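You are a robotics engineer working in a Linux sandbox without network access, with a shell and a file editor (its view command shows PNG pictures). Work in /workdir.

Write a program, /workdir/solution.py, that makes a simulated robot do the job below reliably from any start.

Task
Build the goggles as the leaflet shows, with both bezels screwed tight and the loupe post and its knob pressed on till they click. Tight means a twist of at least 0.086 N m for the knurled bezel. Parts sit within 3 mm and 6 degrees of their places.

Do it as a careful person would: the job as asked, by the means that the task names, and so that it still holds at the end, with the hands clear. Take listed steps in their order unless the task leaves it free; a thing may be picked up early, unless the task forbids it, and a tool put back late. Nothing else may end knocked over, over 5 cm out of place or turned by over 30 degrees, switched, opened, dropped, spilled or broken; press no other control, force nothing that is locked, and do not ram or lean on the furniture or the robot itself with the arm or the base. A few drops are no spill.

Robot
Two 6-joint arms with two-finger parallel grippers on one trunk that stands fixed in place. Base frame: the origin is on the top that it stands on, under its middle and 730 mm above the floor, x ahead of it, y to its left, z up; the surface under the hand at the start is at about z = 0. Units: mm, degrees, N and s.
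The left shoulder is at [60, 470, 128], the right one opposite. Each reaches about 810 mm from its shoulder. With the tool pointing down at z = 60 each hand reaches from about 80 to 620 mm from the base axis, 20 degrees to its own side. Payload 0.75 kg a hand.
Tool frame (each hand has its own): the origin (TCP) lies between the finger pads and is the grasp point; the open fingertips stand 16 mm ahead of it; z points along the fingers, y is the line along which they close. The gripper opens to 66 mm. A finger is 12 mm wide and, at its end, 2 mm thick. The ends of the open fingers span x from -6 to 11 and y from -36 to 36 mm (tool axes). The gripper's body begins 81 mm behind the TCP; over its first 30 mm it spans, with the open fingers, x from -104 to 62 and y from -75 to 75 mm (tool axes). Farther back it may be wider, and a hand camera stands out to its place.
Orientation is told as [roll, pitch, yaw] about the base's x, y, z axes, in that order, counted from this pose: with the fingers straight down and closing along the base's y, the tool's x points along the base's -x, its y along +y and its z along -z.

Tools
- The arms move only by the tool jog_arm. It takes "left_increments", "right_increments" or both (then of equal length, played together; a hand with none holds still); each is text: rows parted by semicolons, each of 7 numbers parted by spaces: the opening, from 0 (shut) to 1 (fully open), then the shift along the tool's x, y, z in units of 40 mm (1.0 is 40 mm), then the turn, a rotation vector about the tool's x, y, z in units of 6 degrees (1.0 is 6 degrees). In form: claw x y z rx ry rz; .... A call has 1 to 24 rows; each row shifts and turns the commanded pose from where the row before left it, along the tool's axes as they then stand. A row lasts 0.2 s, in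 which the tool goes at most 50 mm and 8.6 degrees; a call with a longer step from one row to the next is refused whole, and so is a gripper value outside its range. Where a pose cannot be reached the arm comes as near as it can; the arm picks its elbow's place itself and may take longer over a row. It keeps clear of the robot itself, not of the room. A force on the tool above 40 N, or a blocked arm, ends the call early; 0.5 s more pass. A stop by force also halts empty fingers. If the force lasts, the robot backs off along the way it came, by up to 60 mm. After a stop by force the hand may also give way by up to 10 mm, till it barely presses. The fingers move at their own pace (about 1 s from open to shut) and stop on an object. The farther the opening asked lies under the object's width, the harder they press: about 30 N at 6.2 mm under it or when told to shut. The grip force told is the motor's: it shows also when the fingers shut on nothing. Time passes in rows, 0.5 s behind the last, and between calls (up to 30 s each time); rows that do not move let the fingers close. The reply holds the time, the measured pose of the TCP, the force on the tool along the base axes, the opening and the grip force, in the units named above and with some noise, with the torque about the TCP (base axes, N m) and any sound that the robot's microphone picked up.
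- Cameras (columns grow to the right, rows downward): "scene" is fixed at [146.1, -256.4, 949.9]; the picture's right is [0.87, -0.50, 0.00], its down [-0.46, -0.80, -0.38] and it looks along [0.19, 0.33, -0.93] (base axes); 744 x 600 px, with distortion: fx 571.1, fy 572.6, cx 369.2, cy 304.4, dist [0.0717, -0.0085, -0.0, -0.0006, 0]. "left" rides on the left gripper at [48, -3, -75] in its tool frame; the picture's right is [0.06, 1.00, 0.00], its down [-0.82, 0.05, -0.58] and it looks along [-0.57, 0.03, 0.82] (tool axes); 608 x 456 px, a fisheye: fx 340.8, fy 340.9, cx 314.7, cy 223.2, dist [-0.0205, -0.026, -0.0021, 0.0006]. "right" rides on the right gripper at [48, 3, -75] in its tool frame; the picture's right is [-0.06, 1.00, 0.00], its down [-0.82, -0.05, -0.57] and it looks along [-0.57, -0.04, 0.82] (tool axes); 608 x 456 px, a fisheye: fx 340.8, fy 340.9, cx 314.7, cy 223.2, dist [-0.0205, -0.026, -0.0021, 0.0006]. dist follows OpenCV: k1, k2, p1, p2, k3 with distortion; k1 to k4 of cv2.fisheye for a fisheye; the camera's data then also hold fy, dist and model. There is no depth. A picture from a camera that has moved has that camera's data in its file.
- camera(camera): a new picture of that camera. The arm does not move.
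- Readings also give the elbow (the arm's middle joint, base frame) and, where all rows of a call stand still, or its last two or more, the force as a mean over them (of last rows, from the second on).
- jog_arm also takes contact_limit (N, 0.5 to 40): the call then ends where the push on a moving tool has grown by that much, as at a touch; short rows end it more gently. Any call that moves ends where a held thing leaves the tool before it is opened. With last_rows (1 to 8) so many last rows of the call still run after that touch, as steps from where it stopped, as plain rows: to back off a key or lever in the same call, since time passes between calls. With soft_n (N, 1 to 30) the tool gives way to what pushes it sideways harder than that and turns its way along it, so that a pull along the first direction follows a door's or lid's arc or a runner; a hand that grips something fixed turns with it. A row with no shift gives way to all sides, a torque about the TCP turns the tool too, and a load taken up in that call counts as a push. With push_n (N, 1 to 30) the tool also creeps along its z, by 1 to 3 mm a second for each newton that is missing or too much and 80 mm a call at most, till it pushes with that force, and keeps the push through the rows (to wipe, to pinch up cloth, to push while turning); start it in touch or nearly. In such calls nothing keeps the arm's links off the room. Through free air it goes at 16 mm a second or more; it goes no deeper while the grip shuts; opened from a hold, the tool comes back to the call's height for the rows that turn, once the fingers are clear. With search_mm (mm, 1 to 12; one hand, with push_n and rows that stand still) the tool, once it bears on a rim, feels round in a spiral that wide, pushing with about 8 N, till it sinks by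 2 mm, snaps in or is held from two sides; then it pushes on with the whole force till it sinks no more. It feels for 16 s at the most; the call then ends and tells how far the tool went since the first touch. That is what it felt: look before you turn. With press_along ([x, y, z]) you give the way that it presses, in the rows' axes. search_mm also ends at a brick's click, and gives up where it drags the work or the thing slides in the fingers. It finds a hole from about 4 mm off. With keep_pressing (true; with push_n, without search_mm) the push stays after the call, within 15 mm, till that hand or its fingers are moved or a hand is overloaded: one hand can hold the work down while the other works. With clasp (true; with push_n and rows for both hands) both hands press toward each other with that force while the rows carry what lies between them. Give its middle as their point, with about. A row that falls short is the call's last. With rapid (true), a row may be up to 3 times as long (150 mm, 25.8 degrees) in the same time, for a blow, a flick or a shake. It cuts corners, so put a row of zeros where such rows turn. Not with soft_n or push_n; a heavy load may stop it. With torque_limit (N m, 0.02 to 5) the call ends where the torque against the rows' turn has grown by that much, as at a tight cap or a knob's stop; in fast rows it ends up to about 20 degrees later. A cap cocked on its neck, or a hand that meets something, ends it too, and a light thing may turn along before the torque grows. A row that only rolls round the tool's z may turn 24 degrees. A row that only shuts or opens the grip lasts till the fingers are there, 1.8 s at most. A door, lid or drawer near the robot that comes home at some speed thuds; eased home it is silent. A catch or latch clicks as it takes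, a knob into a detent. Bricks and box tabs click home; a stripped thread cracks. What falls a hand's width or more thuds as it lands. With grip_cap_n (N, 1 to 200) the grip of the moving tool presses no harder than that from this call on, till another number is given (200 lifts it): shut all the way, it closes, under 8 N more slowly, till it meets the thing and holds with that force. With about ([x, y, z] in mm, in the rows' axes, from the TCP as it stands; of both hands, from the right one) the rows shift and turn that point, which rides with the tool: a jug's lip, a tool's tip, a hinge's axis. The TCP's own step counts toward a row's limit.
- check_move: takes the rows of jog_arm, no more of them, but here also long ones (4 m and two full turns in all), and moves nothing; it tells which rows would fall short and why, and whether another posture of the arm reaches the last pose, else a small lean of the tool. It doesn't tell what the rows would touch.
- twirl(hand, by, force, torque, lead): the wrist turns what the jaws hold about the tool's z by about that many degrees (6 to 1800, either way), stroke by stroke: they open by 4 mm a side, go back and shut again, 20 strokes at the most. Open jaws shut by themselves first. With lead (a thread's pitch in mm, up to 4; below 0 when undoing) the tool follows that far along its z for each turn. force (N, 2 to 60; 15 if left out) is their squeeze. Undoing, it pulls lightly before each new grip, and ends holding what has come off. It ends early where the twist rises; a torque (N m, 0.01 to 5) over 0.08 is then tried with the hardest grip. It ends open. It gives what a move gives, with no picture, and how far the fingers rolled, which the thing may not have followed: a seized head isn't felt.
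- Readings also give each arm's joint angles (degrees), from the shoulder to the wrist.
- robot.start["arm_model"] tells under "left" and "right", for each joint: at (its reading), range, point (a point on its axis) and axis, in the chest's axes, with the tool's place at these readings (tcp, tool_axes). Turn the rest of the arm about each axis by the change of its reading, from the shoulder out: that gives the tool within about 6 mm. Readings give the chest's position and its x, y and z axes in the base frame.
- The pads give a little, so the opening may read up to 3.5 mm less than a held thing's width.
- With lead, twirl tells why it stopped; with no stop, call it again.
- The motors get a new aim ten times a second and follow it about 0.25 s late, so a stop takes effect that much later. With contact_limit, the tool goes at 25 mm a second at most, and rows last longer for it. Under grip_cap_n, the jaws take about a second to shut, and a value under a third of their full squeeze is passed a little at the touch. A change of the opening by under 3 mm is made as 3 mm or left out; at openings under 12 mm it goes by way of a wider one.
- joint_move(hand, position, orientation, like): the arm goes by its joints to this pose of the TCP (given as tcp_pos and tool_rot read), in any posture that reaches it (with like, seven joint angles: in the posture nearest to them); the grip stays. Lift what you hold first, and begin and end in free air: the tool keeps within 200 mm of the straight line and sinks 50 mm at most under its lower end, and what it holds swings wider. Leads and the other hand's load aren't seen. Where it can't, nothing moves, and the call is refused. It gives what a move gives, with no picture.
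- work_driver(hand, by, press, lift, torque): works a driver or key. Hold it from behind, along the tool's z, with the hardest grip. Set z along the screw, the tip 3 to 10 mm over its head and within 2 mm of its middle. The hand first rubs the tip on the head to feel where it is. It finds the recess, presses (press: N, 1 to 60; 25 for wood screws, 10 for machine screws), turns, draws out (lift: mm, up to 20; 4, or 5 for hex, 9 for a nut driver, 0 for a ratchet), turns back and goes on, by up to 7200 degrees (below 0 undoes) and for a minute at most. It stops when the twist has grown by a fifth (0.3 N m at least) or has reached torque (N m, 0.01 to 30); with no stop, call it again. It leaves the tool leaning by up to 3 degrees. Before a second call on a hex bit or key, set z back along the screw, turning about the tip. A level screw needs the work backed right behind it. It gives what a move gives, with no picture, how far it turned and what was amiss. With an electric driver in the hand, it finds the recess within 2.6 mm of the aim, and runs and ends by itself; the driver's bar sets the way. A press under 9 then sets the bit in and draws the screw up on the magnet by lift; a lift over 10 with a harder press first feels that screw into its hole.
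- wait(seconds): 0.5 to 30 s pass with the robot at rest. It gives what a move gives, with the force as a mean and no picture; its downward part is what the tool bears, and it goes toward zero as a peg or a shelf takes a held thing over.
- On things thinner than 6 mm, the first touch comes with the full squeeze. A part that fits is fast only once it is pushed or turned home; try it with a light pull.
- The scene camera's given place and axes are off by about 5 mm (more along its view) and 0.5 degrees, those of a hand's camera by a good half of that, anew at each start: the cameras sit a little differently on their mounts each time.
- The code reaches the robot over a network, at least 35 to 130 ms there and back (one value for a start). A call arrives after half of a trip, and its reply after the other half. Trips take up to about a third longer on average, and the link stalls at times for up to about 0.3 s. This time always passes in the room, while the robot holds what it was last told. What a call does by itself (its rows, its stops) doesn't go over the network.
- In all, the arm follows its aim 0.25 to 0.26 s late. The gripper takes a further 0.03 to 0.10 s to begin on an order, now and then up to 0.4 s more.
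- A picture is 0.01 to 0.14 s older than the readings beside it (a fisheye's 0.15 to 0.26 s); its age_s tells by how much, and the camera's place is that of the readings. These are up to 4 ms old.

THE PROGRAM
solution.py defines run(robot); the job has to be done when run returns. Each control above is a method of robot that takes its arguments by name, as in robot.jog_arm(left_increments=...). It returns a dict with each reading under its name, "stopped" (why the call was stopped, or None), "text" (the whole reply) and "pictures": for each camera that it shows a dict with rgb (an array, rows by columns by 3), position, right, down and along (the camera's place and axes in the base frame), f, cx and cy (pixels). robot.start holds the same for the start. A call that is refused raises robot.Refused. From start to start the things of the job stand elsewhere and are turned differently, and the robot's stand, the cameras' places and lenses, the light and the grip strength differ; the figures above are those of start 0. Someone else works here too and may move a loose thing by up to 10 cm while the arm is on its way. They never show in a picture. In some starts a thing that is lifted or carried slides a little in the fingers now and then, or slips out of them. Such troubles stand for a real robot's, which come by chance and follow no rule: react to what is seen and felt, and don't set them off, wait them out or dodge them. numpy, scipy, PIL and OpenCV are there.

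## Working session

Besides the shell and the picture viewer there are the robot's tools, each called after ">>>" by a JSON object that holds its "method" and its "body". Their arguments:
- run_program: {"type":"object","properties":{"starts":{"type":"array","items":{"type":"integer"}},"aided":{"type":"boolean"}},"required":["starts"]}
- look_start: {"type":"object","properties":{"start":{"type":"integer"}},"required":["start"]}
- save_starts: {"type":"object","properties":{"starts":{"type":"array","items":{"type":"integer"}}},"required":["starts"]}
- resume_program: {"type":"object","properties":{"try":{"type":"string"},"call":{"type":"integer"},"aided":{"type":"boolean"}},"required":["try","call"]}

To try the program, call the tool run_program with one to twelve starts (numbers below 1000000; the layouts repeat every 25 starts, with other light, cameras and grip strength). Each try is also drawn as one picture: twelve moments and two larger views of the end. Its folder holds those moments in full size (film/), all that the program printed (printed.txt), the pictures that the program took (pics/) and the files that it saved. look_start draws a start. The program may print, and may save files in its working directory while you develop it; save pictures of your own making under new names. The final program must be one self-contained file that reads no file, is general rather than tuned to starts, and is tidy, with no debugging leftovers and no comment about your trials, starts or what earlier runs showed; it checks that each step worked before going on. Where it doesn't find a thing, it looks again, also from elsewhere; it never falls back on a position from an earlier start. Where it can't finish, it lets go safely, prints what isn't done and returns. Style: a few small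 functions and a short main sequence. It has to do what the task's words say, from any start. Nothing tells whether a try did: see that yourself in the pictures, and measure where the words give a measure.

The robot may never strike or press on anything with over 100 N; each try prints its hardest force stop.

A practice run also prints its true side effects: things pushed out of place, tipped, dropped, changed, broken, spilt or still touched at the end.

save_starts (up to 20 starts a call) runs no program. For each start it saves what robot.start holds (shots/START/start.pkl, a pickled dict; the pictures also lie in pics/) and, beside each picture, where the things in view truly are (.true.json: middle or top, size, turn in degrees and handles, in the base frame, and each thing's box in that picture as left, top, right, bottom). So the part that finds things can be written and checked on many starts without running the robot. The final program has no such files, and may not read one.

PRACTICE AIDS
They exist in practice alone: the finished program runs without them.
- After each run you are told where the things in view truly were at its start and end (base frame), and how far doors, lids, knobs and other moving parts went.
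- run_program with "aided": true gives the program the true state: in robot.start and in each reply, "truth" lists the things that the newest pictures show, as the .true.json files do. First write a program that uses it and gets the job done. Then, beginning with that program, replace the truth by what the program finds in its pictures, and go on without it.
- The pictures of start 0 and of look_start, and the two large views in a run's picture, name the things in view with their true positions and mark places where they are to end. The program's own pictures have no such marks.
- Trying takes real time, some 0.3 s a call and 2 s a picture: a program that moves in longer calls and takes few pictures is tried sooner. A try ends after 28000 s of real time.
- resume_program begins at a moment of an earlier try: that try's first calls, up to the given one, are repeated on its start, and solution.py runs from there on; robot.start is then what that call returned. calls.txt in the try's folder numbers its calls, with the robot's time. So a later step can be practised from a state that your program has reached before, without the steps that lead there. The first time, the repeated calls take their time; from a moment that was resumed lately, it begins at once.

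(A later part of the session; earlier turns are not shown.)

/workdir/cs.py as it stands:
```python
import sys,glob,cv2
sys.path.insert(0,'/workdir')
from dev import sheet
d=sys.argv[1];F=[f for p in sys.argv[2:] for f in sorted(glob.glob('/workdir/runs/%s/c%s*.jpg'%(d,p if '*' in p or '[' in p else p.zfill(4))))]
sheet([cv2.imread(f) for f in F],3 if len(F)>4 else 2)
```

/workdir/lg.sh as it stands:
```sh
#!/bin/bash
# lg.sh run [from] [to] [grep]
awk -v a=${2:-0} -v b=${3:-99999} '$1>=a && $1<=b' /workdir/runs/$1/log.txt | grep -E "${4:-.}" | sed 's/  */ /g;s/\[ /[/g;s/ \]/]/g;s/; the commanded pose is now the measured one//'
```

```bash
cd /workdir; cat src/75* src/80* src/90*
```

```text
# ---------------------------------------------------------------- taking and placing a part

def pick(bench, arm, part, hold):
    """Takes the part and lifts it; gives its pose in the tool's frame."""
    point, over = place(inv(hold), part.grip), part.shape.top - part.grip[2]
    arm.grip(max(part.width + 12, 24))
    bench.approach(arm, up(part.mark.pose @ hold, over + 22))
    above = up(bench.see(arm.look(), part) @ hold, min(over, 14) + 4)
    arm.glide(up(above, 2), 12)
    arm.settle(above, point, 1, 2, 4)
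    found = bench.see(arm.look(), part, afresh=False)
    if not part.thin:
        arm.glide(up(found @ hold, 2), 5)
    arm.settle(found @ hold, point, 0.8, *((0.6, 0.8) if part.thin else (1.5, 1.5)))
    arm.grip(0)
    held, part.mark = inv(arm.now()) @ found, None
    if not -4 < arm.width - part.width < 1.5:
        raise Trouble("it is not well between the fingers")
    arm.rise(arm.now()[2, 3] + 25, 6)
    return in_hand(arm.look(), part, held)


def in_hand(view, part, held):
    """The part's pose in the tool's frame; between the pads it can only slide and pivot."""
    closing = held[1, :3]
    pivot = shift(*part.grip, rz=np.degrees(np.arctan2(-closing[0], closing[1])))
    guess = held @ pivot
    guess[1, 3] = 0
    guesses = [guess @ shift(ry=angle) for angle in (0, -6, 6)]
    found, score = track([(view, view.arm.mount)], part.shape.at(inv(pivot)), guesses, (3, 0, 3), [3, 0.15, 2, 0.5, 5, 4], starts=3)
    if score < CLOSE_BY:
        raise Trouble("it does not show between the fingers")
    return found @ inv(pivot)


def carry(bench, arm, part, held, goal):
    """Carries the part to goal, no higher than the things on the way make it."""
    start, obstacles = arm.now() @ held, np.array(bench.obstacles(part))
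    line = np.linspace(place(start, part.grip), place(goal, part.grip), 40)
    sweep = norm((part.shape.points - part.grip)[:, :2], axis=1).max() + 25
    near = norm(line[:, None, :2] - obstacles[:, :2], axis=2).min(0) < obstacles[:, 2] + sweep
    height = max(obstacles[near, 3].max() + 15, goal[2, 3], start[2, 3])
    arm.rise(arm.now()[2, 3] + height - start[2, 3], 15)
    arm.glide(up(goal, height - goal[2, 3]) @ inv(held), 20)
    arm.glide(goal @ inv(held), 12)


def put_down(bench, arm, part, held, goal):
    carry(bench, arm, part, held, up(goal, 20))
    held = in_hand(arm.look(), part, held)
    arm.glide(up(goal, 4) @ inv(held), 6)
    arm.settle(up(goal, 1) @ inv(held), place(held, part.grip), 0.8, 1.5, 1)
    arm.let_go()
    bench.note(part, goal)


def aim(bench, arm, part, held, entry):
    """Brings the part just over its entry; gives its pose in the tool's frame."""
    for first in (True, False):
        view = arm.look()
        held = in_hand(view, part, held)
        cover = part.shape.at(inv(bench.frame.mark.pose) @ arm.now() @ held)
        goal = bench.see(view, bench.frame, cover, afresh=first) @ entry @ inv(held)
        foot = place(held, np.multiply(part.grip, (1, 1, 0)))
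        if first:
            arm.glide(up(goal, 6), 6)
            arm.settle(up(goal, 4), foot, 0.8, 1.5, 4)
        else:
            arm.settle(up(goal, 2), foot, 0.4, 1.2, 2.5)
    return held


def sink(arm, force):
    """Pushes down till the hand goes no deeper."""
    for _ in range(8):
        before = arm.now()[2, 3]
        arm.push(force)
        if before - arm.now()[2, 3] < 1:
            return


def click(arm):
    """Presses ever harder till something snaps home."""
    arm.heard = ""
    for force in range(6, 31, 3):
        arm.push(force)
        if "snap" in arm.heard or "click" in arm.heard:
            arm.push(force, 4)
            return True
    return False


def insert(bench, arm, part, held, spin):
    """Sets the part into its seat; lenses and frets drop in from just over the rim."""
    entry = up(part.seat @ spin, part.entry - part.seat[2, 3])
    for _ in range(4):
        carry(bench, arm, part, held, up(bench.frame.mark.pose @ entry, 18))
        held = aim(bench, arm, part, held, entry)
        if part.thin:
            return
        sink(arm, 7 if part.shape is KNOB else 3)
        if place(inv(bench.frame.mark.pose @ entry) @ arm.now() @ held, part.grip)[2] < part.grip[2] - 3.5:
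            part.fast = part.shape is POST and click(arm)
            return
        arm.unload()
        arm.rise(arm.now()[2, 3] + 18)
    raise Trouble("it does not go in")


def bring(bench, part):
    """Takes a loose part to its seat, by way of a free spot if no one grasp serves for both."""
    for thing in (bench.frame, part):
        if not thing.mark:
            bench.locate(thing)
    if not plan(bench, part, bench.frame.mark.pose @ part.seat):
        spot = free_spot(bench, part)
        arm, hold, spin = plan(bench, part, spot) or give_up("it is out of reach")
        put_down(bench, arm, part, pick(bench, arm, part, hold), spot @ spin)
    arm, hold, spin = plan(bench, part, bench.frame.mark.pose @ part.seat) or give_up("its seat is out of reach")
    origin = part.mark.pose
    held = pick(bench, arm, part, hold)
    try:
        insert(bench, arm, part, held, spin)
    except Trouble:
        arm.unload()
        if arm.holds():
            put_down(bench, arm, part, held, origin)
        raise
    bench.seat(part, part.seat @ spin)
    arm.let_go()
    return arm


def give_up(reason):
    raise Trouble(reason)
# ---------------------------------------------------------------- checking and fastening a part

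STROKE = 200


def easiest(bench, tools, opening):
    """The arm and the one of these poses of the tool that it takes with the least effort."""
    hand, obstacles = hand_points(opening), bench.obstacles(bench.frame)
    cost, arm, tool = min(((effort(bench, arm, tool, hand, obstacles), arm, tool) for arm in bench.arms for tool in tools),
                          key=lambda way: way[0])
    return (arm, tool) if cost < np.inf else give_up("the frame is out of reach")


def inspect(bench, part, arm=None):
    """Looks at a seated part from two sides, and notes how it sits."""
    if not bench.frame.mark:
        bench.locate(bench.frame)
    if arm is None:
        spot = place(bench.frame.mark.pose @ part.seat, np.multiply(part.grip, (1, 1, 0)) + (0, 0, part.shape.top + 25))
        arm, tool = easiest(bench, [tips_at(spot, yaw, tilt) for yaw in range(0, 360, 30) for tilt in (0, 15)], WIDEST)
        bench.approach(arm, tool)
    arm.rise(bench.frame.mark.pose[2, 3] + max(bench.frame.shape.top + 28, part.entry + 45))
    arm.grip(WIDEST)
    views = [arm.look()]
    arm.roll(80 * arm.side * np.sign(arm.joints[5] + 0.01))
    views.append(arm.look())
    bench.frame.shape, pivot = bench.built(part), pose(part.grip)
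    for view in views:
        frame = bench.see(view, bench.frame, part.shape.at(part.sits), afresh=view is views[0])
    shape, guess = part.shape.at(inv(pivot)), part.seat @ pivot
    play, slant = (2.5, 4) if part.width > 40 else (0.4, 1)
    found, score = track(sights(views), shape, turns(shape, up(frame @ guess, 2)), (play, play, 3.5), [play, play, 3, slant, slant, 4],
                         None if part.shape.period else bench.frame.shape.at(inv(guess)), starts=4)
    bench.seat(part, inv(frame) @ found @ inv(pivot) if score > CLOSE_BY else None)
    if part.sits is None:
        raise Trouble("it is not on its seat")


def pinch(bench, spot, yaw, opening, width):
    """Closes the fingers to width about a spot of the frame, which shifts what lies there to its middle."""
    frame = bench.frame.mark.pose
    arm, tool = easiest(bench, [frame @ tips_at(spot, yaw + flip) for flip in (0, 180)], opening)
    arm.grip(opening)
    bench.approach(arm, up(tool, 30))
    tool = bench.see(arm.look(), bench.frame) @ inv(frame) @ tool
    arm.glide(up(tool, 6), 6)
    arm.settle(tool, (3.3, 0, 16), 0.4, 0.6, 0.6)
    arm.grip(width, 8)
    arm.grip(opening)
    return arm


def straighten(bench, part):
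    """Nudges a lens or a fret into its cup, or swings a loupe to its place."""
    for _ in range(4):
        beside, height, slant, turn = part.miss()
        if part.loupe and abs(turn) > 2.5:
            ring = 2 * part.shape.bodies[0][2][0][0]
            arm = pinch(bench, place(part.seat, (0, 0, 1.8)), heading(part.seat), WIDEST, ring - 1)
        elif part.thin and (slant > 3.5 or height > 1.8 or beside > 1.1):
            x, y = (part.sits[:2, 3] - part.seat[:2, 3]) - 10 * part.sits[:2, 2]
            arm = pinch(bench, (*part.seat[:2, 3], RIM + 0.8), np.degrees(np.arctan2(y, x)) + 90, 60, part.width - 1)
        else:
            return
        inspect(bench, part, arm)


def pin_strap(bench, arm, end):
    """Holds the frame down by a strap's end, with the shut fingers leaning in from that side."""
    tool = bench.frame.mark.pose @ tips_at((0, CUP_SPAN / 2 + 108 * end, 1.5), -65 * end, 40, 8.9)
    arm.grip(0)
    arm.reach(up(tool, 70) @ shift(z=-60))
    arm.glide(up(tool, 15))
    arm.settle(up(tool, 6), (8.9, 0, 16), 2, 3, 6)
    rest = arm.load
    for force in (7, 7, 9):
        arm.push(force, keep_pressing=True)
        if arm.load - rest > 4 and (inv(tool) @ arm.now())[2, 3] > -3:
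            return
    raise Trouble("the frame cannot be held down")


def stroke(arm):
    """Turns the bezel on by one stroke; tells whether it then withstands a firm twist."""
    start, arm.opening, tight = arm.joints[5], 0, False
    arm.roll(STROKE, 12, torque_limit=0.15, grip_cap_n=10)
    if arm.stopped:
        arm.grip(WIDEST)
        arm.unload()
        arm.grip(0)
        twist, angle = arm.twist, arm.joints[5]
        arm.roll(3, 0.7)
        tight = abs(arm.twist - twist) > 0.15 and abs(arm.joints[5] - angle) < 1.9
    arm.opening = WIDEST
    arm.roll(0 if tight else arm.side * (arm.joints[5] - start), grip_cap_n=200)
    return tight


def tighten(bench, part):
    """Screws a bezel down while the other hand holds the frame."""
    frame, spot = bench.frame.mark.pose, place(part.seat, (0, 0, 2.5))
    end = -1 if spot[1] > CUP_SPAN / 2 else 1
    arm, holder = bench.arms[::-end]
    bearing = arm.bearing(place(frame, spot))
    hold = tips_at(spot, bearing - heading(frame) + STROKE / 2, 0, 0.5)
    arm.grip(WIDEST)
    bench.approach(arm, up(frame @ hold, 40))
    pin_strap(bench, holder, end)
    tool = bench.see(arm.look(), bench.frame) @ hold
    arm.glide(up(tool, 18))
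    arm.settle(up(tool, 17), (0.5, 0, 16), 1, 2, 4)
    arm.glide(up(tool, 2), 5)
    for _ in range(7):
        arm.settle(tool, (0.5, 0, 16), 1, 2, 3)
        part.fast = stroke(arm)
        if part.fast:
            break
    arm.rise(arm.now()[2, 3] + 35)
    holder.unload()
    holder.park()
    inspect(bench, part, arm)
    part.fast = part.fast and part.miss()[1] < 2.5


def press(bench, part):
    """Presses the post or the knob home with the tips of the shut fingers."""
    frame = bench.frame.mark.pose
    spot = (*LUG, part.sits[2, 3] + (part.grip[2] if part.shape is POST else part.shape.top + 3))
    arm, tool = easiest(bench, [frame @ tips_at(spot, yaw) for yaw in range(0, 360, 30)], 24)
    arm.grip(30)
    bench.approach(arm, up(tool, 45 if part.shape is POST else 22))
    tool = bench.see(arm.look(), bench.frame) @ inv(frame) @ tool
    arm.glide(up(tool, 6), 8)
    arm.settle(tool, (3.3, 0, 16), 0.6, 1.5, 2.5)
    arm.grip(0)
    part.fast = click(arm)
    arm.unload()
    if part.shape is KNOB:
        arm.rise(arm.now()[2, 3] + 15)
    arm.let_go()
    inspect(bench, part, arm)
# ---------------------------------------------------------------- the job

def done(part):
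    if part.sits is None:
        return False
    beside, height, slant, turn = part.miss()
    needs_fastening = not (part.thin or part.loupe)
    return beside < 2 and height < 2.5 and slant < 4 and (part.fast if needs_fastening else part.thin or abs(turn) < 4)


def install(bench, part):
    inspect(bench, part, bring(bench, part) if part.sits is None else None)
    if part.thin or part.loupe:
        straighten(bench, part)
    elif not part.fast:
        (tighten if part.shape is BEZEL else press)(bench, part)


def clear_hands(bench):
    for arm in bench.arms:
        try:
            arm.let_go()
        except Trouble as trouble:
            print(f"{arm.hand} hand: {trouble}")


def persist(bench, part, attempts=6):
    """Works on the part till it is done; tells whether it is."""
    for _ in range(attempts):
        try:
            install(bench, part)
        except Trouble as trouble:
            print(f"{part.name}: {trouble}")
            clear_hands(bench)
        if done(part):
            return True
    return False


def run(robot):
    bench = Bench(robot)
    try:
        bench.survey()
        for part in bench.parts:
            if not persist(bench, part):
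                break
        for arm in bench.arms:
            arm.park()
    except Trouble as trouble:
        print(trouble)
    missing = [part.name for part in bench.parts if not done(part)]
    print("Not done: " + ", ".join(missing) if missing else "The goggles are built.")
```

```bash
cd /workdir; ls runs; cat dev.py | head -80; cat mv.py
```

```text
003_start2
004_start2
005_start3
006_start2
007_start11
007_start15
007_start2
008_start15
009_start15
010_start2
011_start2
012_start2
013_start0
013_start1
013_start10
013_start13
013_start18
013_start20
013_start21
013_start23
013_start3
013_start4
013_start5
013_start7
014_start2
015_start2
016_start2
017_start2
018_start2
019_start2
020_start2
021_start2
022_start2
023_start2
024_start2
025_start2
026_start2
027_start2
028_start2
029_start0
029_start2
030_start1
030_start13
import sys,pickle,time,glob,json,os
sys.path.insert(0,'/workdir')
from lib import *
import lib
np.set_printoptions(precision=2,suppress=True,linewidth=200)
def overlay(view,items,centre=None,half=None,size=500,raw=None):
    """items: (shape, seen pose[, cover]); crop about camera-frame point centre, half in mm; rotated 180"""
    if centre is None: c=np.array([304,228.]);h=304
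    else: c=view.pixels(np.array(centre,float));h=half*341/norm(centre)
    k=size/(2*h);M=np.array([[-k,0,size/2+k*c[0]],[0,-k,size/2+k*c[1]]])
    im=cv2.warpAffine(np.uint8(view.rgb if raw is None else raw)[:,:,::-1],M,(size,size),flags=cv2.INTER_CUBIC)
    for it in items:
        sh,T=it[:2];eye=inv(T)[:3,3];P,D=sh.edges(eye)
        if len(it)>2 and it[2]: P=P[~it[2].hides(P,eye)]
        X=place(T,P);ok=view.shows(X)
        for u,o in zip(view.pixels(X)@M[:,:2].T+M[:,2],ok): cv2.circle(im,tuple(np.rint(u*8).astype(int).tolist()),7,(255,255,0) if o else (255,0,255),-1,cv2.LINE_AA,3)
    return im
def sheet(ims,cols,path='/workdir/pics/m.png'):
    ims=list(ims)
    while len(ims)%cols: ims.append(0*ims[0])
    cv2.imwrite(path,np.vstack([np.hstack(ims[i:i+cols]) for i in range(0,len(ims),cols)]))
def label(im,s):
    cv2.putText(im,s,(4,14),0,.45,(0,0,0),3);cv2.putText(im,s,(4,14),0,.45,(255,255,255),1);return im
class Rec:
    """robot proxy that records calls"""
    def __init__(s,robot,n0=0): s._r=robot;s.start=robot.start;s.Refused=robot.Refused;s.log=[];s.n=n0
    def __getattr__(s,k):
        f=getattr(s._r,k)
        def g(**kw):
            t=time.time();r=f(**kw);r['real']=time.time()-t;s.n+=1;s.log.append((k,kw,pack(r)));return r
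        return g
    def dump(s,path='calls.pkl'): pickle.dump((pack(s.start),s.log),open(path,'wb'))
def pack(r):
    r={k:v for k,v in r.items() if k not in('left','right','scene')}
    if r.get('pictures'): r['pictures']={h:{**p,'rgb':cv2.imencode('.png',p['rgb'])[1]} for h,p in r['pictures'].items()}
    return r
def unpack(r):
    if r.get('pictures'): r={**r,'pictures':{h:{**p,'rgb':cv2.imdecode(p['rgb'],1)} for h,p in r['pictures'].items()}}
    return r
class Replay:
    class Refused(Exception): pass
    def __init__(s,path): st,s.log=pickle.load(open(path,'rb'));s.start=unpack(st);s.n=0
    def __getattr__(s,k):
        def g(**kw):
            if s.n>=len(s.log) or s.log[s.n][0]!=k: raise EOFError('replay ends at %d'%s.n)
            s.n+=1;return unpack(s.log[s.n-1][2])
        return g
def truth(n):
    T={}
    for c in ['scene','left','right']:
        for t in json.load(open(f'/workdir/shots/{n%25}/pics/000_{c}.true.json'))['things']:
            if 'size' in t: T[t['name'],tuple(t['centre'])]=t
    return list(T.values())
from dev import *
d=sys.argv[1];a,b=int(sys.argv[2]),int(sys.argv[3]);n=int(d.split('start')[1])
M=pickle.load(open('runs/%s/moves.pkl'%d,'rb'));off=int(sys.argv[4]) if len(sys.argv)>4 else 0
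B,_=pickle.load(open(sorted(glob.glob('runs/%s/state*.pkl'%d))[-1],'rb'));A={x.hand:x for x in B.arms};last={}
for i in range(a-1,b+1):
    k,kw,r=M[i-1-off]
    if k=='camera': continue
    h=kw.get('hand') or ('left' if 'left_increments' in kw else 'right');x=A[h];j=x.read(r);p=place(x.tool(j),(3,0,16))
    if h in last:
        rows=np.array([[float(v) for v in row.split()] for row in kw[h+'_increments'].split(';')]) if k=='jog_arm' else np.zeros((1,7))
        T=x.told(last[h][0]);dj=x.solve(T@shift(*rows.sum(0)[1:]*[40,40,40,6,6,6]),last[h][0],np.zeros(18))-last[h][0]
        print(i,h[0],k[:3],len(rows),'cmd',dj[:5],'dj',(j-last[h][0])[:5],'tip',np.round(p,1),'F',r[h+'_contact_force'][2],'M',r[h+'_moment'][2],{a:b for a,b in kw.items() if a in('push_n','torque_limit')} or '')
    last[h]=j,p
```

```bash
cd /workdir; ./lg.sh 030_start13 | cut -c1-200 | tail -230
```

```text
71 see frame 0.73 moved [-0.25 0.17 0.17 0.03 -0.01 0.06] own [0. -0.02 0.39 -0.15 0.21]
72 settle 0 [0.36 0.05 0.55] ang [-0. 0.37 -0.03] F 2.1
74 inhand 0.62 w 58.0 [0.04 -0.04 0.14 0.02 -0.08 -0.01] at [0.24 0.03 16.96]
74 see frame 0.71 moved [-0.02 -0.2 0.08 -0.06 0.02 -0.06] own [0.11 -0.06 0.58 -0.42 0.22]
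74 settle 0 [0.22 -0.07 2.19] ang [0.05 0.31 -0.06] F 1.7
75 push 3 went [-0.14 0.52 -11.] F 8.4
76 push 3 went [0. 0. 0.] F 3.9
86 see frame 0.74 moved [0.11 -0.15 -0.12 0.06 -0.05 0.08] own [-0.03 -0.03 0.32 -0.21 -0.02]
86 see frame 0.71 moved [0.03 -0.09 0.03 -0.04 -0.02 -0.] own [0.1 -0.06 0.27 -0.36 -0.17]
86 INSPECT right bezel 0.72 [0.23 3.24 0.44 0.] [0.01 0.23 3.24 0.43 0.13]
95 settle 1 [-1.86 -0.39 4.81] ang [-2.96 1.12 1.77] F 1.3
96 push 7 went [3.13 -1.98 -6.67] F 5.2
97 push 7 went [0.24 -0.23 0.03] F 9.3
99 see frame 0.71 moved [0.04 -0.16 -0.07 0.09 0.04 -0.13] own [0. -0.01 0.07 0.03 0.09]
101 settle 1 [-0.96 0.29 -1.8] ang [0. 0.07 -0.25] F 0.4
107 settle 5 [-0.88 -0.43 -1.34] ang [-0.29 -0.22 0.01] F -0.3
108 roll 200 went 199.54 Mz 0.02 0.05 w 57.7 F 0.8
109 stroke False
112 settle 3 [-0.08 -0.11 -1.27] ang [-0.53 -0.14 0.48] F -1.3
113 roll 200 went 199.67 Mz 0.02 0.0 w 57.7 F -1.1
114 stroke False
117 settle 3 [-0.26 -0.43 -1.83] ang [-0.74 -0.36 0.88] F -1.5
118 roll 200 went 199.7 Mz 0.04 0.05 w 58.5 F 0.3
119 stroke False
121 settle 2 [-0.17 0.39 1.27] ang [-0.74 -0.36 0.83] F -0.9
122 ! right stopped in row 13 (right hand): the torque grew by the amount asked None []
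122 roll 200 went 121.56 Mz 0.0 -0.14 w 58.2 F 5.1
126 roll 3 went 2.09 Mz 0.05 0.09 w 57.7 F -0.3
127 stroke False
127 settle 0 [-0.14 0.26 -0.65] ang [-0.71 -0.28 2.06] F 0.7
128 ! right stopped in row 4 (right hand): the torque grew by the amount asked None []
128 roll 200 went 8.27 Mz 0.01 -0.1 w 58.0 F 5.3
132 roll 3 went 1.7 Mz 0.03 0.13 w 57.5 F 4.0
133 stroke False
135 settle 2 [0.55 -0.69 -0.16] ang [-0.79 -0.2 3.45] F 0.1
136 ! right stopped in row 4 (right hand): the torque grew by the amount asked None []
136 roll 200 went 18.95 Mz 0.0 -0.13 w 57.7 F 1.0
140 roll 3 went 0.91 Mz -0.03 0.3 w 57.2 F 4.9
141 stroke True
152 see frame 0.7 moved [-3.08 -0.54 -0.03 -0.07 -0.03 -1.39] own [0.04 -0.02 0.08 -0.3 -0.09]
152 see frame 0.71 moved [-0.01 -0.02 0.01 -0.01 0. -0.07] own [-0.02 -0.03 0.08 -0.09 0.02]
152 INSPECT right bezel 0.72 [0.25 0.14 0.56 0.] [-0.01 0.25 0.14 0.55 0.09]
152 DONE right bezel
152 == 6 loupe post t=495
152 plan loupe post ('right', 'tilt 7', 'yaws 48 58') 0s
152 plan loupe post ('right', 'tilt 7', 'yaws 48 58') 0s
158 see loupe post 0.62 moved [0.01 -0.25 -0.13 -0.07 -0.05 -0.] own [-0.18 -0.31 1.66 -0.08 -0.42]
159 settle 0 [-0.34 0.73 3.38] ang [0.01 0.11 -0.14] F -0.3
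161 see loupe post 0.59 moved [-0.18 -0.22 0.12 -0.02 -0.03 0.03] own [-0.37 -0.2 1.22 0.1 -0.4]
168 settle 6 [0.64 -0.03 -0.14] ang [-0.1 -0.29 0.1] F -0.6
172 inhand 0.7 w 4.4 [-0.22 -0.4 0.76 0.47 -0.3 0.] at [3.91 0.02 15.11]
177 inhand 0.65 w 4.4 [-0.13 -0.02 0.21 0.33 -0.16 0.] at [3.99 0.1 14.89]
177 see frame 0.71 moved [-0.13 -0.26 0.07 0.07 0.02 0.] own [-0.01 -0.03 0.14 -0.02 0.13]
178 settle 0 [-0.35 -0.07 1.73] ang [-0.03 0.01 -0.09] F 2.0
180 inhand 0.58 w 4.4 [0.06 0.01 -0.25 -0.35 0.17 -0.] at [3.97 0.07 15.14]
180 see frame 0.69 moved [0.09 0.09 0.01 0.02 0.03 0.06] own [0.1 0.12 0.05 0.1 0.2]
190 settle 10 [0.11 -0.2 -0.03] ang [0.27 0.49 0.26] F -1.1
191 push 3 went [1.2 1.53 -2.5] F 1.6
192 push 3 went [-0.11 0.01 -0.2] F 2.3
199 inhand 0.61 w 4.7 [-0.37 -0.36 0.56 -1.37 1.32 0.] at [4.41 0.1 14.52]
199 see frame 0.72 moved [0.2 0.2 -0.03 -0.02 -0.04 0.13] own [-0.01 -0.03 0.09 -0.03 0.11]
200 settle 0 [0.2 -0.44 3.28] ang [0.03 -0.05 0.09] F -0.6
202 inhand 0.63 w 4.7 [0.22 0.21 -0.48 -0.36 0.27 0.] at [4.18 0.08 15.04]
202 see frame 0.67 moved [-0.07 0.02 0.11 0.01 0.02 0.01] own [-0.03 -0.06 0.45 0.07 0.11]
209 settle 7 [0.12 -0.24 0.99] ang [0.02 -0.02 0.06] F -2.6
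210 push 3 went [1.86 3.23 -2.08] F 4.7
211 push 3 went [0.01 -0.11 0.] F 3.4
218 inhand 0.57 w 4.7 [-0.68 -0.78 1.36 -0.17 0.21 -0.] at [4.99 0.06 13.54]
218 see frame 0.68 moved [-0.04 -0.11 -0.04 -0. -0.01 0.04] own [-0.02 -0.06 0.26 0.01 0.15]
219 settle 0 [-0.33 0.24 0.48] ang [-0.12 0.03 0.02] F 1.2
221 inhand 0.6 w 4.7 [0.31 0.4 -0.81 -0.4 0.41 -0.] at [4.62 0.1 14.42]
221 see frame 0.67 moved [-0.11 0.05 -0.02 0.02 0.03 0.01] own [-0.13 0.11 -0.12 0.14 0.18]
228 settle 7 [0.34 0.27 -0.23] ang [-0.23 0.89 -0.09] F -0.8
229 push 3 went [2.35 2.29 -0.21] F 3.3
236 inhand 0.65 w 4.7 [0.11 0.01 -0.27 -1.45 1.12 -0.] at [4.58 0.02 14.7]
236 see frame 0.69 moved [0.04 0.08 0.03 -0.02 -0.03 -0.07] own [-0.02 -0.07 0.27 0.02 0.12]
238 settle 1 [0.55 -0.02 1.01] ang [0.07 -0.07 -0.05] F -0.8
240 inhand 0.6 w 4.7 [0.03 0.03 0.04 0.08 -0.11 0.] at [4.53 0.02 14.67]
240 see frame 0.65 moved [-0.07 -0.02 -0.01 0. 0.02 0.03] own [-0.07 -0. -0.06 0.03 0.1]
247 settle 7 [0.18 0.01 -0.02] ang [0.11 -0.52 -0.16] F -1.1
248 push 3 went [0.05 0.6 -1.99] F 3.6
249 push 3 went [0.36 0.47 -0.28] F 2.3
257 inhand 0.64 w 4.7 [-0.5 -0.49 0.07 -5.14 4.66 0.] at [4.6 0.06 14.96]
261 settle 3 [-0.65 0.36 -0.52] ang [-0.09 -0.27 0.1] F -1.5
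264 TROUBLE lib.Trouble: it does not go in
270 plan loupe post ('right', 'tilt 7', 'yaws 48 58') 0s
270 plan loupe post ('right', 'tilt 7', 'yaws 48 58') 0s
276 see loupe post 0.63 moved [-0.04 0.26 0.09 -0.06 -0.03 0.05] own [-0.15 -0.3 1.29 -0.21 -0.32]
279 settle 2 [0.09 -0.51 2.71] ang [-0.14 -0.34 0.18] F -0.1
281 see loupe post 0.58 moved [-0.08 0.03 0.1 0.01 0.01 0.05] own [-0.21 -0.02 0.83 0.24 -0.12]
282 settle 0 [0.12 -0.06 0.38] ang [-0.11 0.07 0.29] F 1.3
286 inhand 0.65 w 4.7 [-0.21 -0.03 0.13 0.34 0.13 0.] at [4.37 0.05 16.11]
291 inhand 0.62 w 4.7 [-0.16 -0.15 0.37 0.27 -0.35 0.] at [4.55 0.07 15.71]
291 see frame 0.72 moved [0. -0.01 0. -0.01 -0.02 0.02] own [-0.02 -0.04 0.21 0.02 0.14]
292 settle 0 [-0.35 -0.27 -0.07] ang [-0.2 0.31 -0.] F -0.2
294 inhand 0.58 w 4.7 [0.05 0.02 -0.14 -0.21 0.01 0.] at [4.51 0.04 15.86]
294 see frame 0.69 moved [0.01 0.02 -0. 0.01 0.02 0.06] own [0.02 0.03 -0.01 0.07 0.1]
294 settle 0 [0.07 -0.09 0.99] ang [0.08 0.38 0.05] F 1.5
295 push 3 went [0.39 0.34 -13.4] F 12.2
296 push 3 went [-0.1 0. 0.2] F 6.0
297 push 6 went [0. -0. -0.1] F 6.6
298 push 9 went [0.11 -0.01 0.] F 9.3
299 push 12 went [0.13 0.78 -0.2] F 13.2
300 ! right None snap []
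300 push 15 went [0.78 0.64 -1.] F 17.6
301 push 15 went [0.01 -0.01 0.] F 15.4
311 see frame 0.72 moved [0.88 0.6 -0.09 -0.03 -0.04 0.61] own [-0. 0.01 -0.03 -0.02 0.01]
311 see frame 0.76 moved [0.04 -0.13 0.04 -0.02 0.01 0.02] own [0.11 -0.23 0.25 -0.13 0.08]
311 INSPECT loupe post 0.65 [0.34 0.2 0.15 0.] [-0.01 0.34 0.2 -0.14 -0.05]
311 DONE loupe post
311 == 7 large loupe t=820
311 plan large loupe ('left', 'tilt 7', 'yaws -59 -49') 0s
311 plan large loupe ('left', 'tilt 7', 'yaws -59 -49') 0s
318 see large loupe 0.77 moved [0.82 0.93 -0.09 -0.02 -0.12 -0.22] own [-0.03 -0.06 0.07 -0.11 0.58]
319 settle 0 [-0.66 -0.37 1.59] ang [-0.07 0.04 -0.14] F 1.4
321 see large loupe 0.72 moved [-0.21 -0.01 0.06 0.01 0.04 -0.04] own [-0.16 -0.03 0.9 0.03 0.85]
323 settle 1 [-0.4 -0.08 0.1] ang [-0.05 0.07 -0.19] F 2.5
327 inhand 0.69 w 12.5 [0.05 -0.54 -0.07 0.08 1.69 -0.16] at [3.66 0. 14.99]
332 inhand 0.67 w 12.5 [0.07 0.02 -0. 0.29 -0.65 -0.18] at [3.59 0.01 15.01]
332 see frame 0.68 moved [0.6 -0.56 0.01 0.05 0.05 -0.17] own [-0.02 0.03 0.07 0.26 0.37]
333 settle 0 [-0.06 0.33 -0.13] ang [0.01 0.2 -0.12] F -0.7
335 inhand 0.7 w 12.5 [-0.15 0.03 0.13 0.49 0.96 0.39] at [3.71 0.07 14.86]
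335 see frame 0.67 moved [-0.18 0.16 0.05 0.04 0.04 -0.] own [-0.15 0.16 0.41 0.48 0.39]
353 settle 18 [-0.2 -0.08 -1.15] ang [-0.53 1.34 -0.15] F -0.5
354 push 3 went [0.63 0.76 -16.8] F 1.0
355 push 3 went [-0.5 0.57 -17.64] F 5.1
356 push 3 went [0.1 0. -0.06] F 10.6
366 see frame 0.7 moved [-0.24 0.46 -0.09 -0.05 -0.07 0.09] own [-0.01 0.04 -0.13 0.17 0.18]
366 see frame 0.62 moved [-0.26 -0.19 0.05 -0.01 -0.02 -0.04] own [-0.14 -0.24 0.26 -0.02 -0.09]
366 INSPECT large loupe 0.66 [0.3 1.88 1.71 -0.19] [-0.03 0.3 1.88 -0. -1.71]
366 DONE large loupe
366 == 8 small loupe t=930
366 plan small loupe ('right', 'tilt 0', 'yaws 159 32') 0s
366 plan small loupe ('right', 'tilt 0', 'yaws 159 32') 0s
373 see small loupe 0.74 moved [-0.44 0.7 0.18 0.02 0.01 -0.08] own [-0.33 -0.03 -0.09 0.21 1.05]
377 settle 3 [-0.18 -0.02 0.88] ang [-0.35 -0.21 -0.13] F -0.7
379 see small loupe 0.71 moved [-0.12 0.13 0.1 0.01 0.09 0.] own [-0.17 0.02 0.19 0.22 1.12]
381 settle 1 [-0.7 -0.34 0.82] ang [-0.15 -0.06 -0.09] F 1.3
385 inhand 0.64 w 12.5 [-0.38 -0.14 -0.38 0.59 0.97 -0.02] at [3.9 -0.06 15.41]
391 inhand 0.61 w 12.5 [-0.07 -0.09 -0.14 0.21 0.25 0.23] at [3.85 0.04 15.55]
391 see frame 0.69 moved [-0.31 0.51 -0.16 0. -0.02 0.05] own [0.07 0.12 -0.42 0.08 -0.05]
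392 settle 0 [-0.4 0.47 0.94] ang [0.08 -0.11 0.04] F 1.9
394 inhand 0.58 w 12.5 [0.04 -0.02 0.03 0.14 -0.04 -0.05] at [3.89 0.05 15.53]
394 see frame 0.68 moved [-0.12 -0.07 -0.03 0.01 -0.01 0.05] own [-0.08 -0. -0.14 0.07 -0.05]
408 settle 14 [-0.34 0.41 -0.84] ang [0.32 0.33 0.35] F -1.8
409 push 3 went [0.55 0.26 -11.9] F 1.8
410 push 3 went [0.03 -0.03 -7.41] F 1.9
411 push 3 went [0.53 0.08 -3.69] F 9.6
412 push 3 went [-0.41 0. -0.31] F 3.6
422 see frame 0.71 moved [0.38 -0.05 0.08 -0.01 0.02 0.08] own [0.02 0.08 -0.27 0.06 0.]
422 see frame 0.71 moved [-0.04 -0.17 -0.03 -0.04 -0.01 -0.01] own [-0. -0.25 -0.06 -0.19 -0.05]
422 INSPECT small loupe 0.64 [0.45 0.87 1.3 0.39] [-0.12 -0.43 0.87 -0.05 -1.3]
422 DONE small loupe
422 == 9 knob t=1056
422 plan knob ('left', 'tilt 7', 'yaws -11 -61') 0s
422 plan knob ('left', 'tilt 7', 'yaws -11 -61') 0s
429 see knob 0.51 moved [0.71 0.52 0.13 -0.02 0.03 0.35] own [-0.27 0.1 1.02 0.09 0.06]
431 settle 1 [-0.58 0.12 -1.71] ang [-0.08 0.05 0.1] F 2.1
433 see knob 0.51 moved [-0.2 -0.1 0.07 0.01 -0.02 -0.23] own [-0.35 0.02 0.74 0.2 -0.51]
434 settle 0 [0.23 0.17 0.97] ang [0.03 -0.1 -0.16] F 2.4
438 inhand 0.42 w 14.8 [-1.38 0.56 3.11 -2.04 -5.4 -0.05] at [5.3 -0.02 13.16]
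444 inhand 0.4 w 14.8 [-0.97 0.24 2.52 -1.37 -5.73 -0.01] at [6.23 0.05 10.62]
449 settle 4 [-0.61 -2.69 5.33] ang [0.45 -0.67 0.54] F 15.0
449 TROUBLE lib.Trouble: the left hand meets something
455 LOCATE knob
506 found [505.15 163.6 8.85] 0.09 5
506 plan knob ('left', 'tilt 7', 'yaws -12 -61') 0s
506 plan knob ('left', 'tilt 7', 'yaws -12 -61') 0s
511 see knob 0.5 moved [2.06 0.31 0.26 -0.02 0.1 0.31] own [-0.19 0.12 0.84 0.18 -0.05]
512 settle 0 [-0.45 -0.63 1.62] ang [0.01 0.04 0.11] F 1.8
514 see knob 0.47 moved [0.01 -0.06 0.1 -0.01 -0.02 -0.2] own [-0.24 0.13 1.12 -0.26 -0.64]
517 settle 2 [-0.76 -0.28 -1.07] ang [-0.1 0.28 -0.] F 2.2
521 inhand 0.46 w 14.6 [-0.09 0.51 1.65 -0.37 0.81 0.] at [3.87 -0.03 13.48]
526 inhand 0.44 w 14.6 [-0.7 0.08 1.54 -2.47 -11.53 -0.] at [4.37 -0.07 11.85]
526 see frame 0.65 moved [0.13 -0.52 0.02 0.08 0.05 -0.14] own [-0.08 0.01 0.19 0.05 0.35]
531 inhand 0.5 w 14.6 [-0.82 0.25 1.53 -1.4 -5.28 -0.01] at [4.52 0.07 11.85]
544 settle 12 [0.55 0.21 2.28] ang [0.44 -0.92 -0.14] F 15.6
544 TROUBLE lib.Trouble: the left hand meets something
550 LOCATE knob
601 found [506.18 162.8 8.94] 0.09 5
601 plan knob ('left', 'tilt 7', 'yaws -12 -61') 0s
601 plan knob ('left', 'tilt 7', 'yaws -12 -61') 0s
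606 see knob 0.48 moved [1.45 -0.03 0.13 -0.02 0.09 0.01] own [-0.17 0.06 0.57 -0.01 -0.2]
608 settle 1 [-0.07 -0.59 0.53] ang [-0.19 -0.1 -0.02] F 0.7
610 see knob 0.5 moved [0.07 0.08 0.08 0.03 0.02 0.28] own [0.04 0.15 0.6 0.71 0.48]
611 settle 0 [0.59 -0.37 1.46] ang [0.23 0.17 -0.08] F 2.5
615 inhand 0.43 w 14.6 [-0.66 -0.08 0.94 0.62 -0.01 -0.03] at [5.41 -0.06 16.26]
620 inhand 0.43 w 14.6 [1.1 -0.27 -1.91 -0.79 -6.07 0.02] at [4.51 -0.07 18.29]
620 see frame 0.66 moved [0.28 -0.4 0.01 0.12 0.05 -0.14] own [-0.13 0.07 0.33 0.19 0.47]
625 inhand 0.42 w 14.6 [0. 0.04 0.43 -1.3 -6.46 0.] at [5.36 -0.03 15.84]
636 settle 10 [-0.02 -0.22 1.15] ang [0.25 -0.15 0.16] F 9.6
639 TROUBLE lib.Trouble: the left arm cannot reach there
645 plan knob ('left', 'tilt 7', 'yaws -12 -61') 0s
645 plan knob ('left', 'tilt 7', 'yaws -12 -61') 0s
651 see knob 0.49 moved [0.79 -0.33 0.03 -0. 0.01 0.29] own [-0.03 -0.01 0.1 -0.08 0.21]
653 settle 1 [0.9 0.24 0.68] ang [-0.18 -0.13 -0.14] F 1.0
655 see knob 0.46 moved [-0.14 0.08 0.14 0. 0.01 0.34] own [-0.32 0.25 0.86 0.09 0.08]
656 settle 0 [0.4 -0.08 1.38] ang [-0.13 0.08 -0.02] F 0.8
660 inhand 0.44 w 14.6 [-0.74 0.45 1.95 -1.07 -1.6 -0.] at [5.04 0.18 14.05]
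665 inhand 0.41 w 14.6 [-1.04 -0.08 2.2 -2.11 -10.33 0.] at [5.84 -0.08 11.77]
665 see frame 0.66 moved [0.24 -0.11 -0.01 0.01 -0.02 0.02] own [-0.12 0.12 0.27 0.26 0.34]
670 inhand 0.45 w 14.6 [-1.01 -0.09 2.11 -2.43 -10.19 -0.01] at [5.83 -0.08 11.86]
677 settle 6 [-0.33 -1.95 4.24] ang [0.5 -0.64 -0.01] F 16.3
677 TROUBLE lib.Trouble: the left hand meets something
683 LOCATE knob
734 found [506.09 160.69 8.88] 0.1 6
734 plan knob ('left', 'tilt 7', 'yaws -12 -61') 0s
734 plan knob ('left', 'tilt 7', 'yaws -12 -61') 0s
739 see knob 0.49 moved [1.2 0.09 0.16 -0.06 0.08 -0.1] own [-0.07 0.01 0.3 -0.14 -0.25]
740 settle 0 [-0.51 0.3 1.12] ang [-0.29 0.09 -0.07] F 1.9
742 see knob 0.48 moved [-0.16 0.01 -0.01 0. -0.03 -0.41] own [-0.2 0.06 0.08 0.08 -0.62]
744 settle 1 [0.47 -0.21 0.84] ang [0.1 0.3 0.18] F 1.7
748 inhand 0.44 w 14.6 [-1.23 0.33 2.96 -2.53 -7.46 -0.05] at [5.6 0.11 13.67]
754 inhand 0.38 w 14.6 [-0.05 -0.18 -0.11 -0.13 0.59 0.] at [5.61 -0.08 13.78]
765 settle 10 [0.82 0.11 2.06] ang [0.44 -1.26 0.02] F 14.9
765 TROUBLE lib.Trouble: the left hand meets something
771 LOCATE knob
822 found [510.35 161.6 9.61] 0.03 5
822 plan knob ('left', 'tilt 7', 'yaws -13 -61') 0s
822 plan knob ('left', 'tilt 7', 'yaws -13 -61') 0s
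827 see knob 0.5 moved [-1.51 -0.92 -0.54 0.03 -0.02 0.03] own [-0.22 0.09 0.7 0.36 -0.11]
828 settle 0 [0.51 0.33 1.06] ang [-0.16 0.23 0.] F 2.0
830 see knob 0.41 moved [-0.14 -0.16 0.05 -0.01 -0.01 -0.32] own [-0.26 -0.16 0.4 -0.26 -0.59]
833 settle 2 [-0.59 -0.43 -0.72] ang [-0.07 0.15 -0.05] F 0.9
837 inhand 0.46 w 14.6 [-1.35 -0.24 2.66 -1.74 -7.6 -0.01] at [4.16 -0.05 12.66]
843 inhand 0.38 w 14.6 [-0.32 0.04 0.91 -1.02 -4.78 -0.] at [4.49 -0.07 11.75]
851 settle 7 [-0.78 -2.92 4.3] ang [0.21 -0.88 0.45] F 14.7
851 TROUBLE lib.Trouble: the left hand meets something
857 FAILED knob
859 END t=1932
```

View /workdir/start0/pics/000_scene.png

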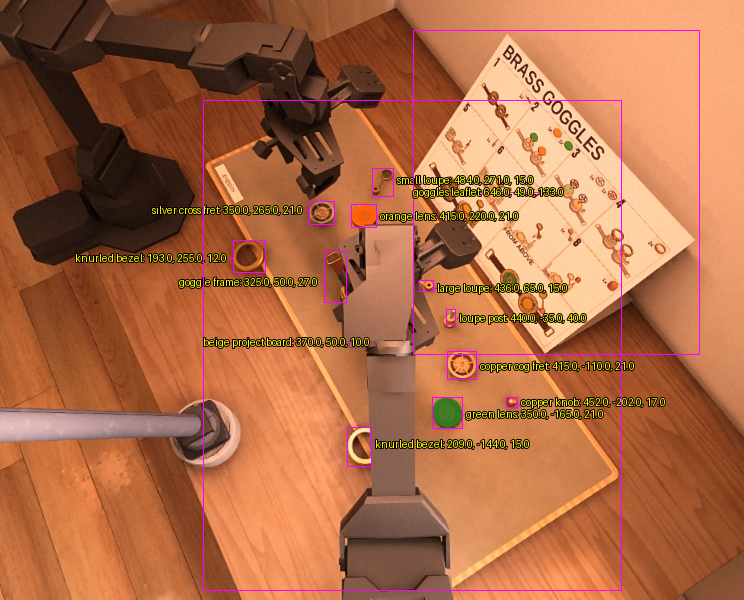

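```bash
cd /workdir; python cs.py 030_start13 0433_* 0438_* 0444_* 0521_* 0526_h* 0615_* 0620_h* 0837_* 0843_*
```

```text
(no output)
```

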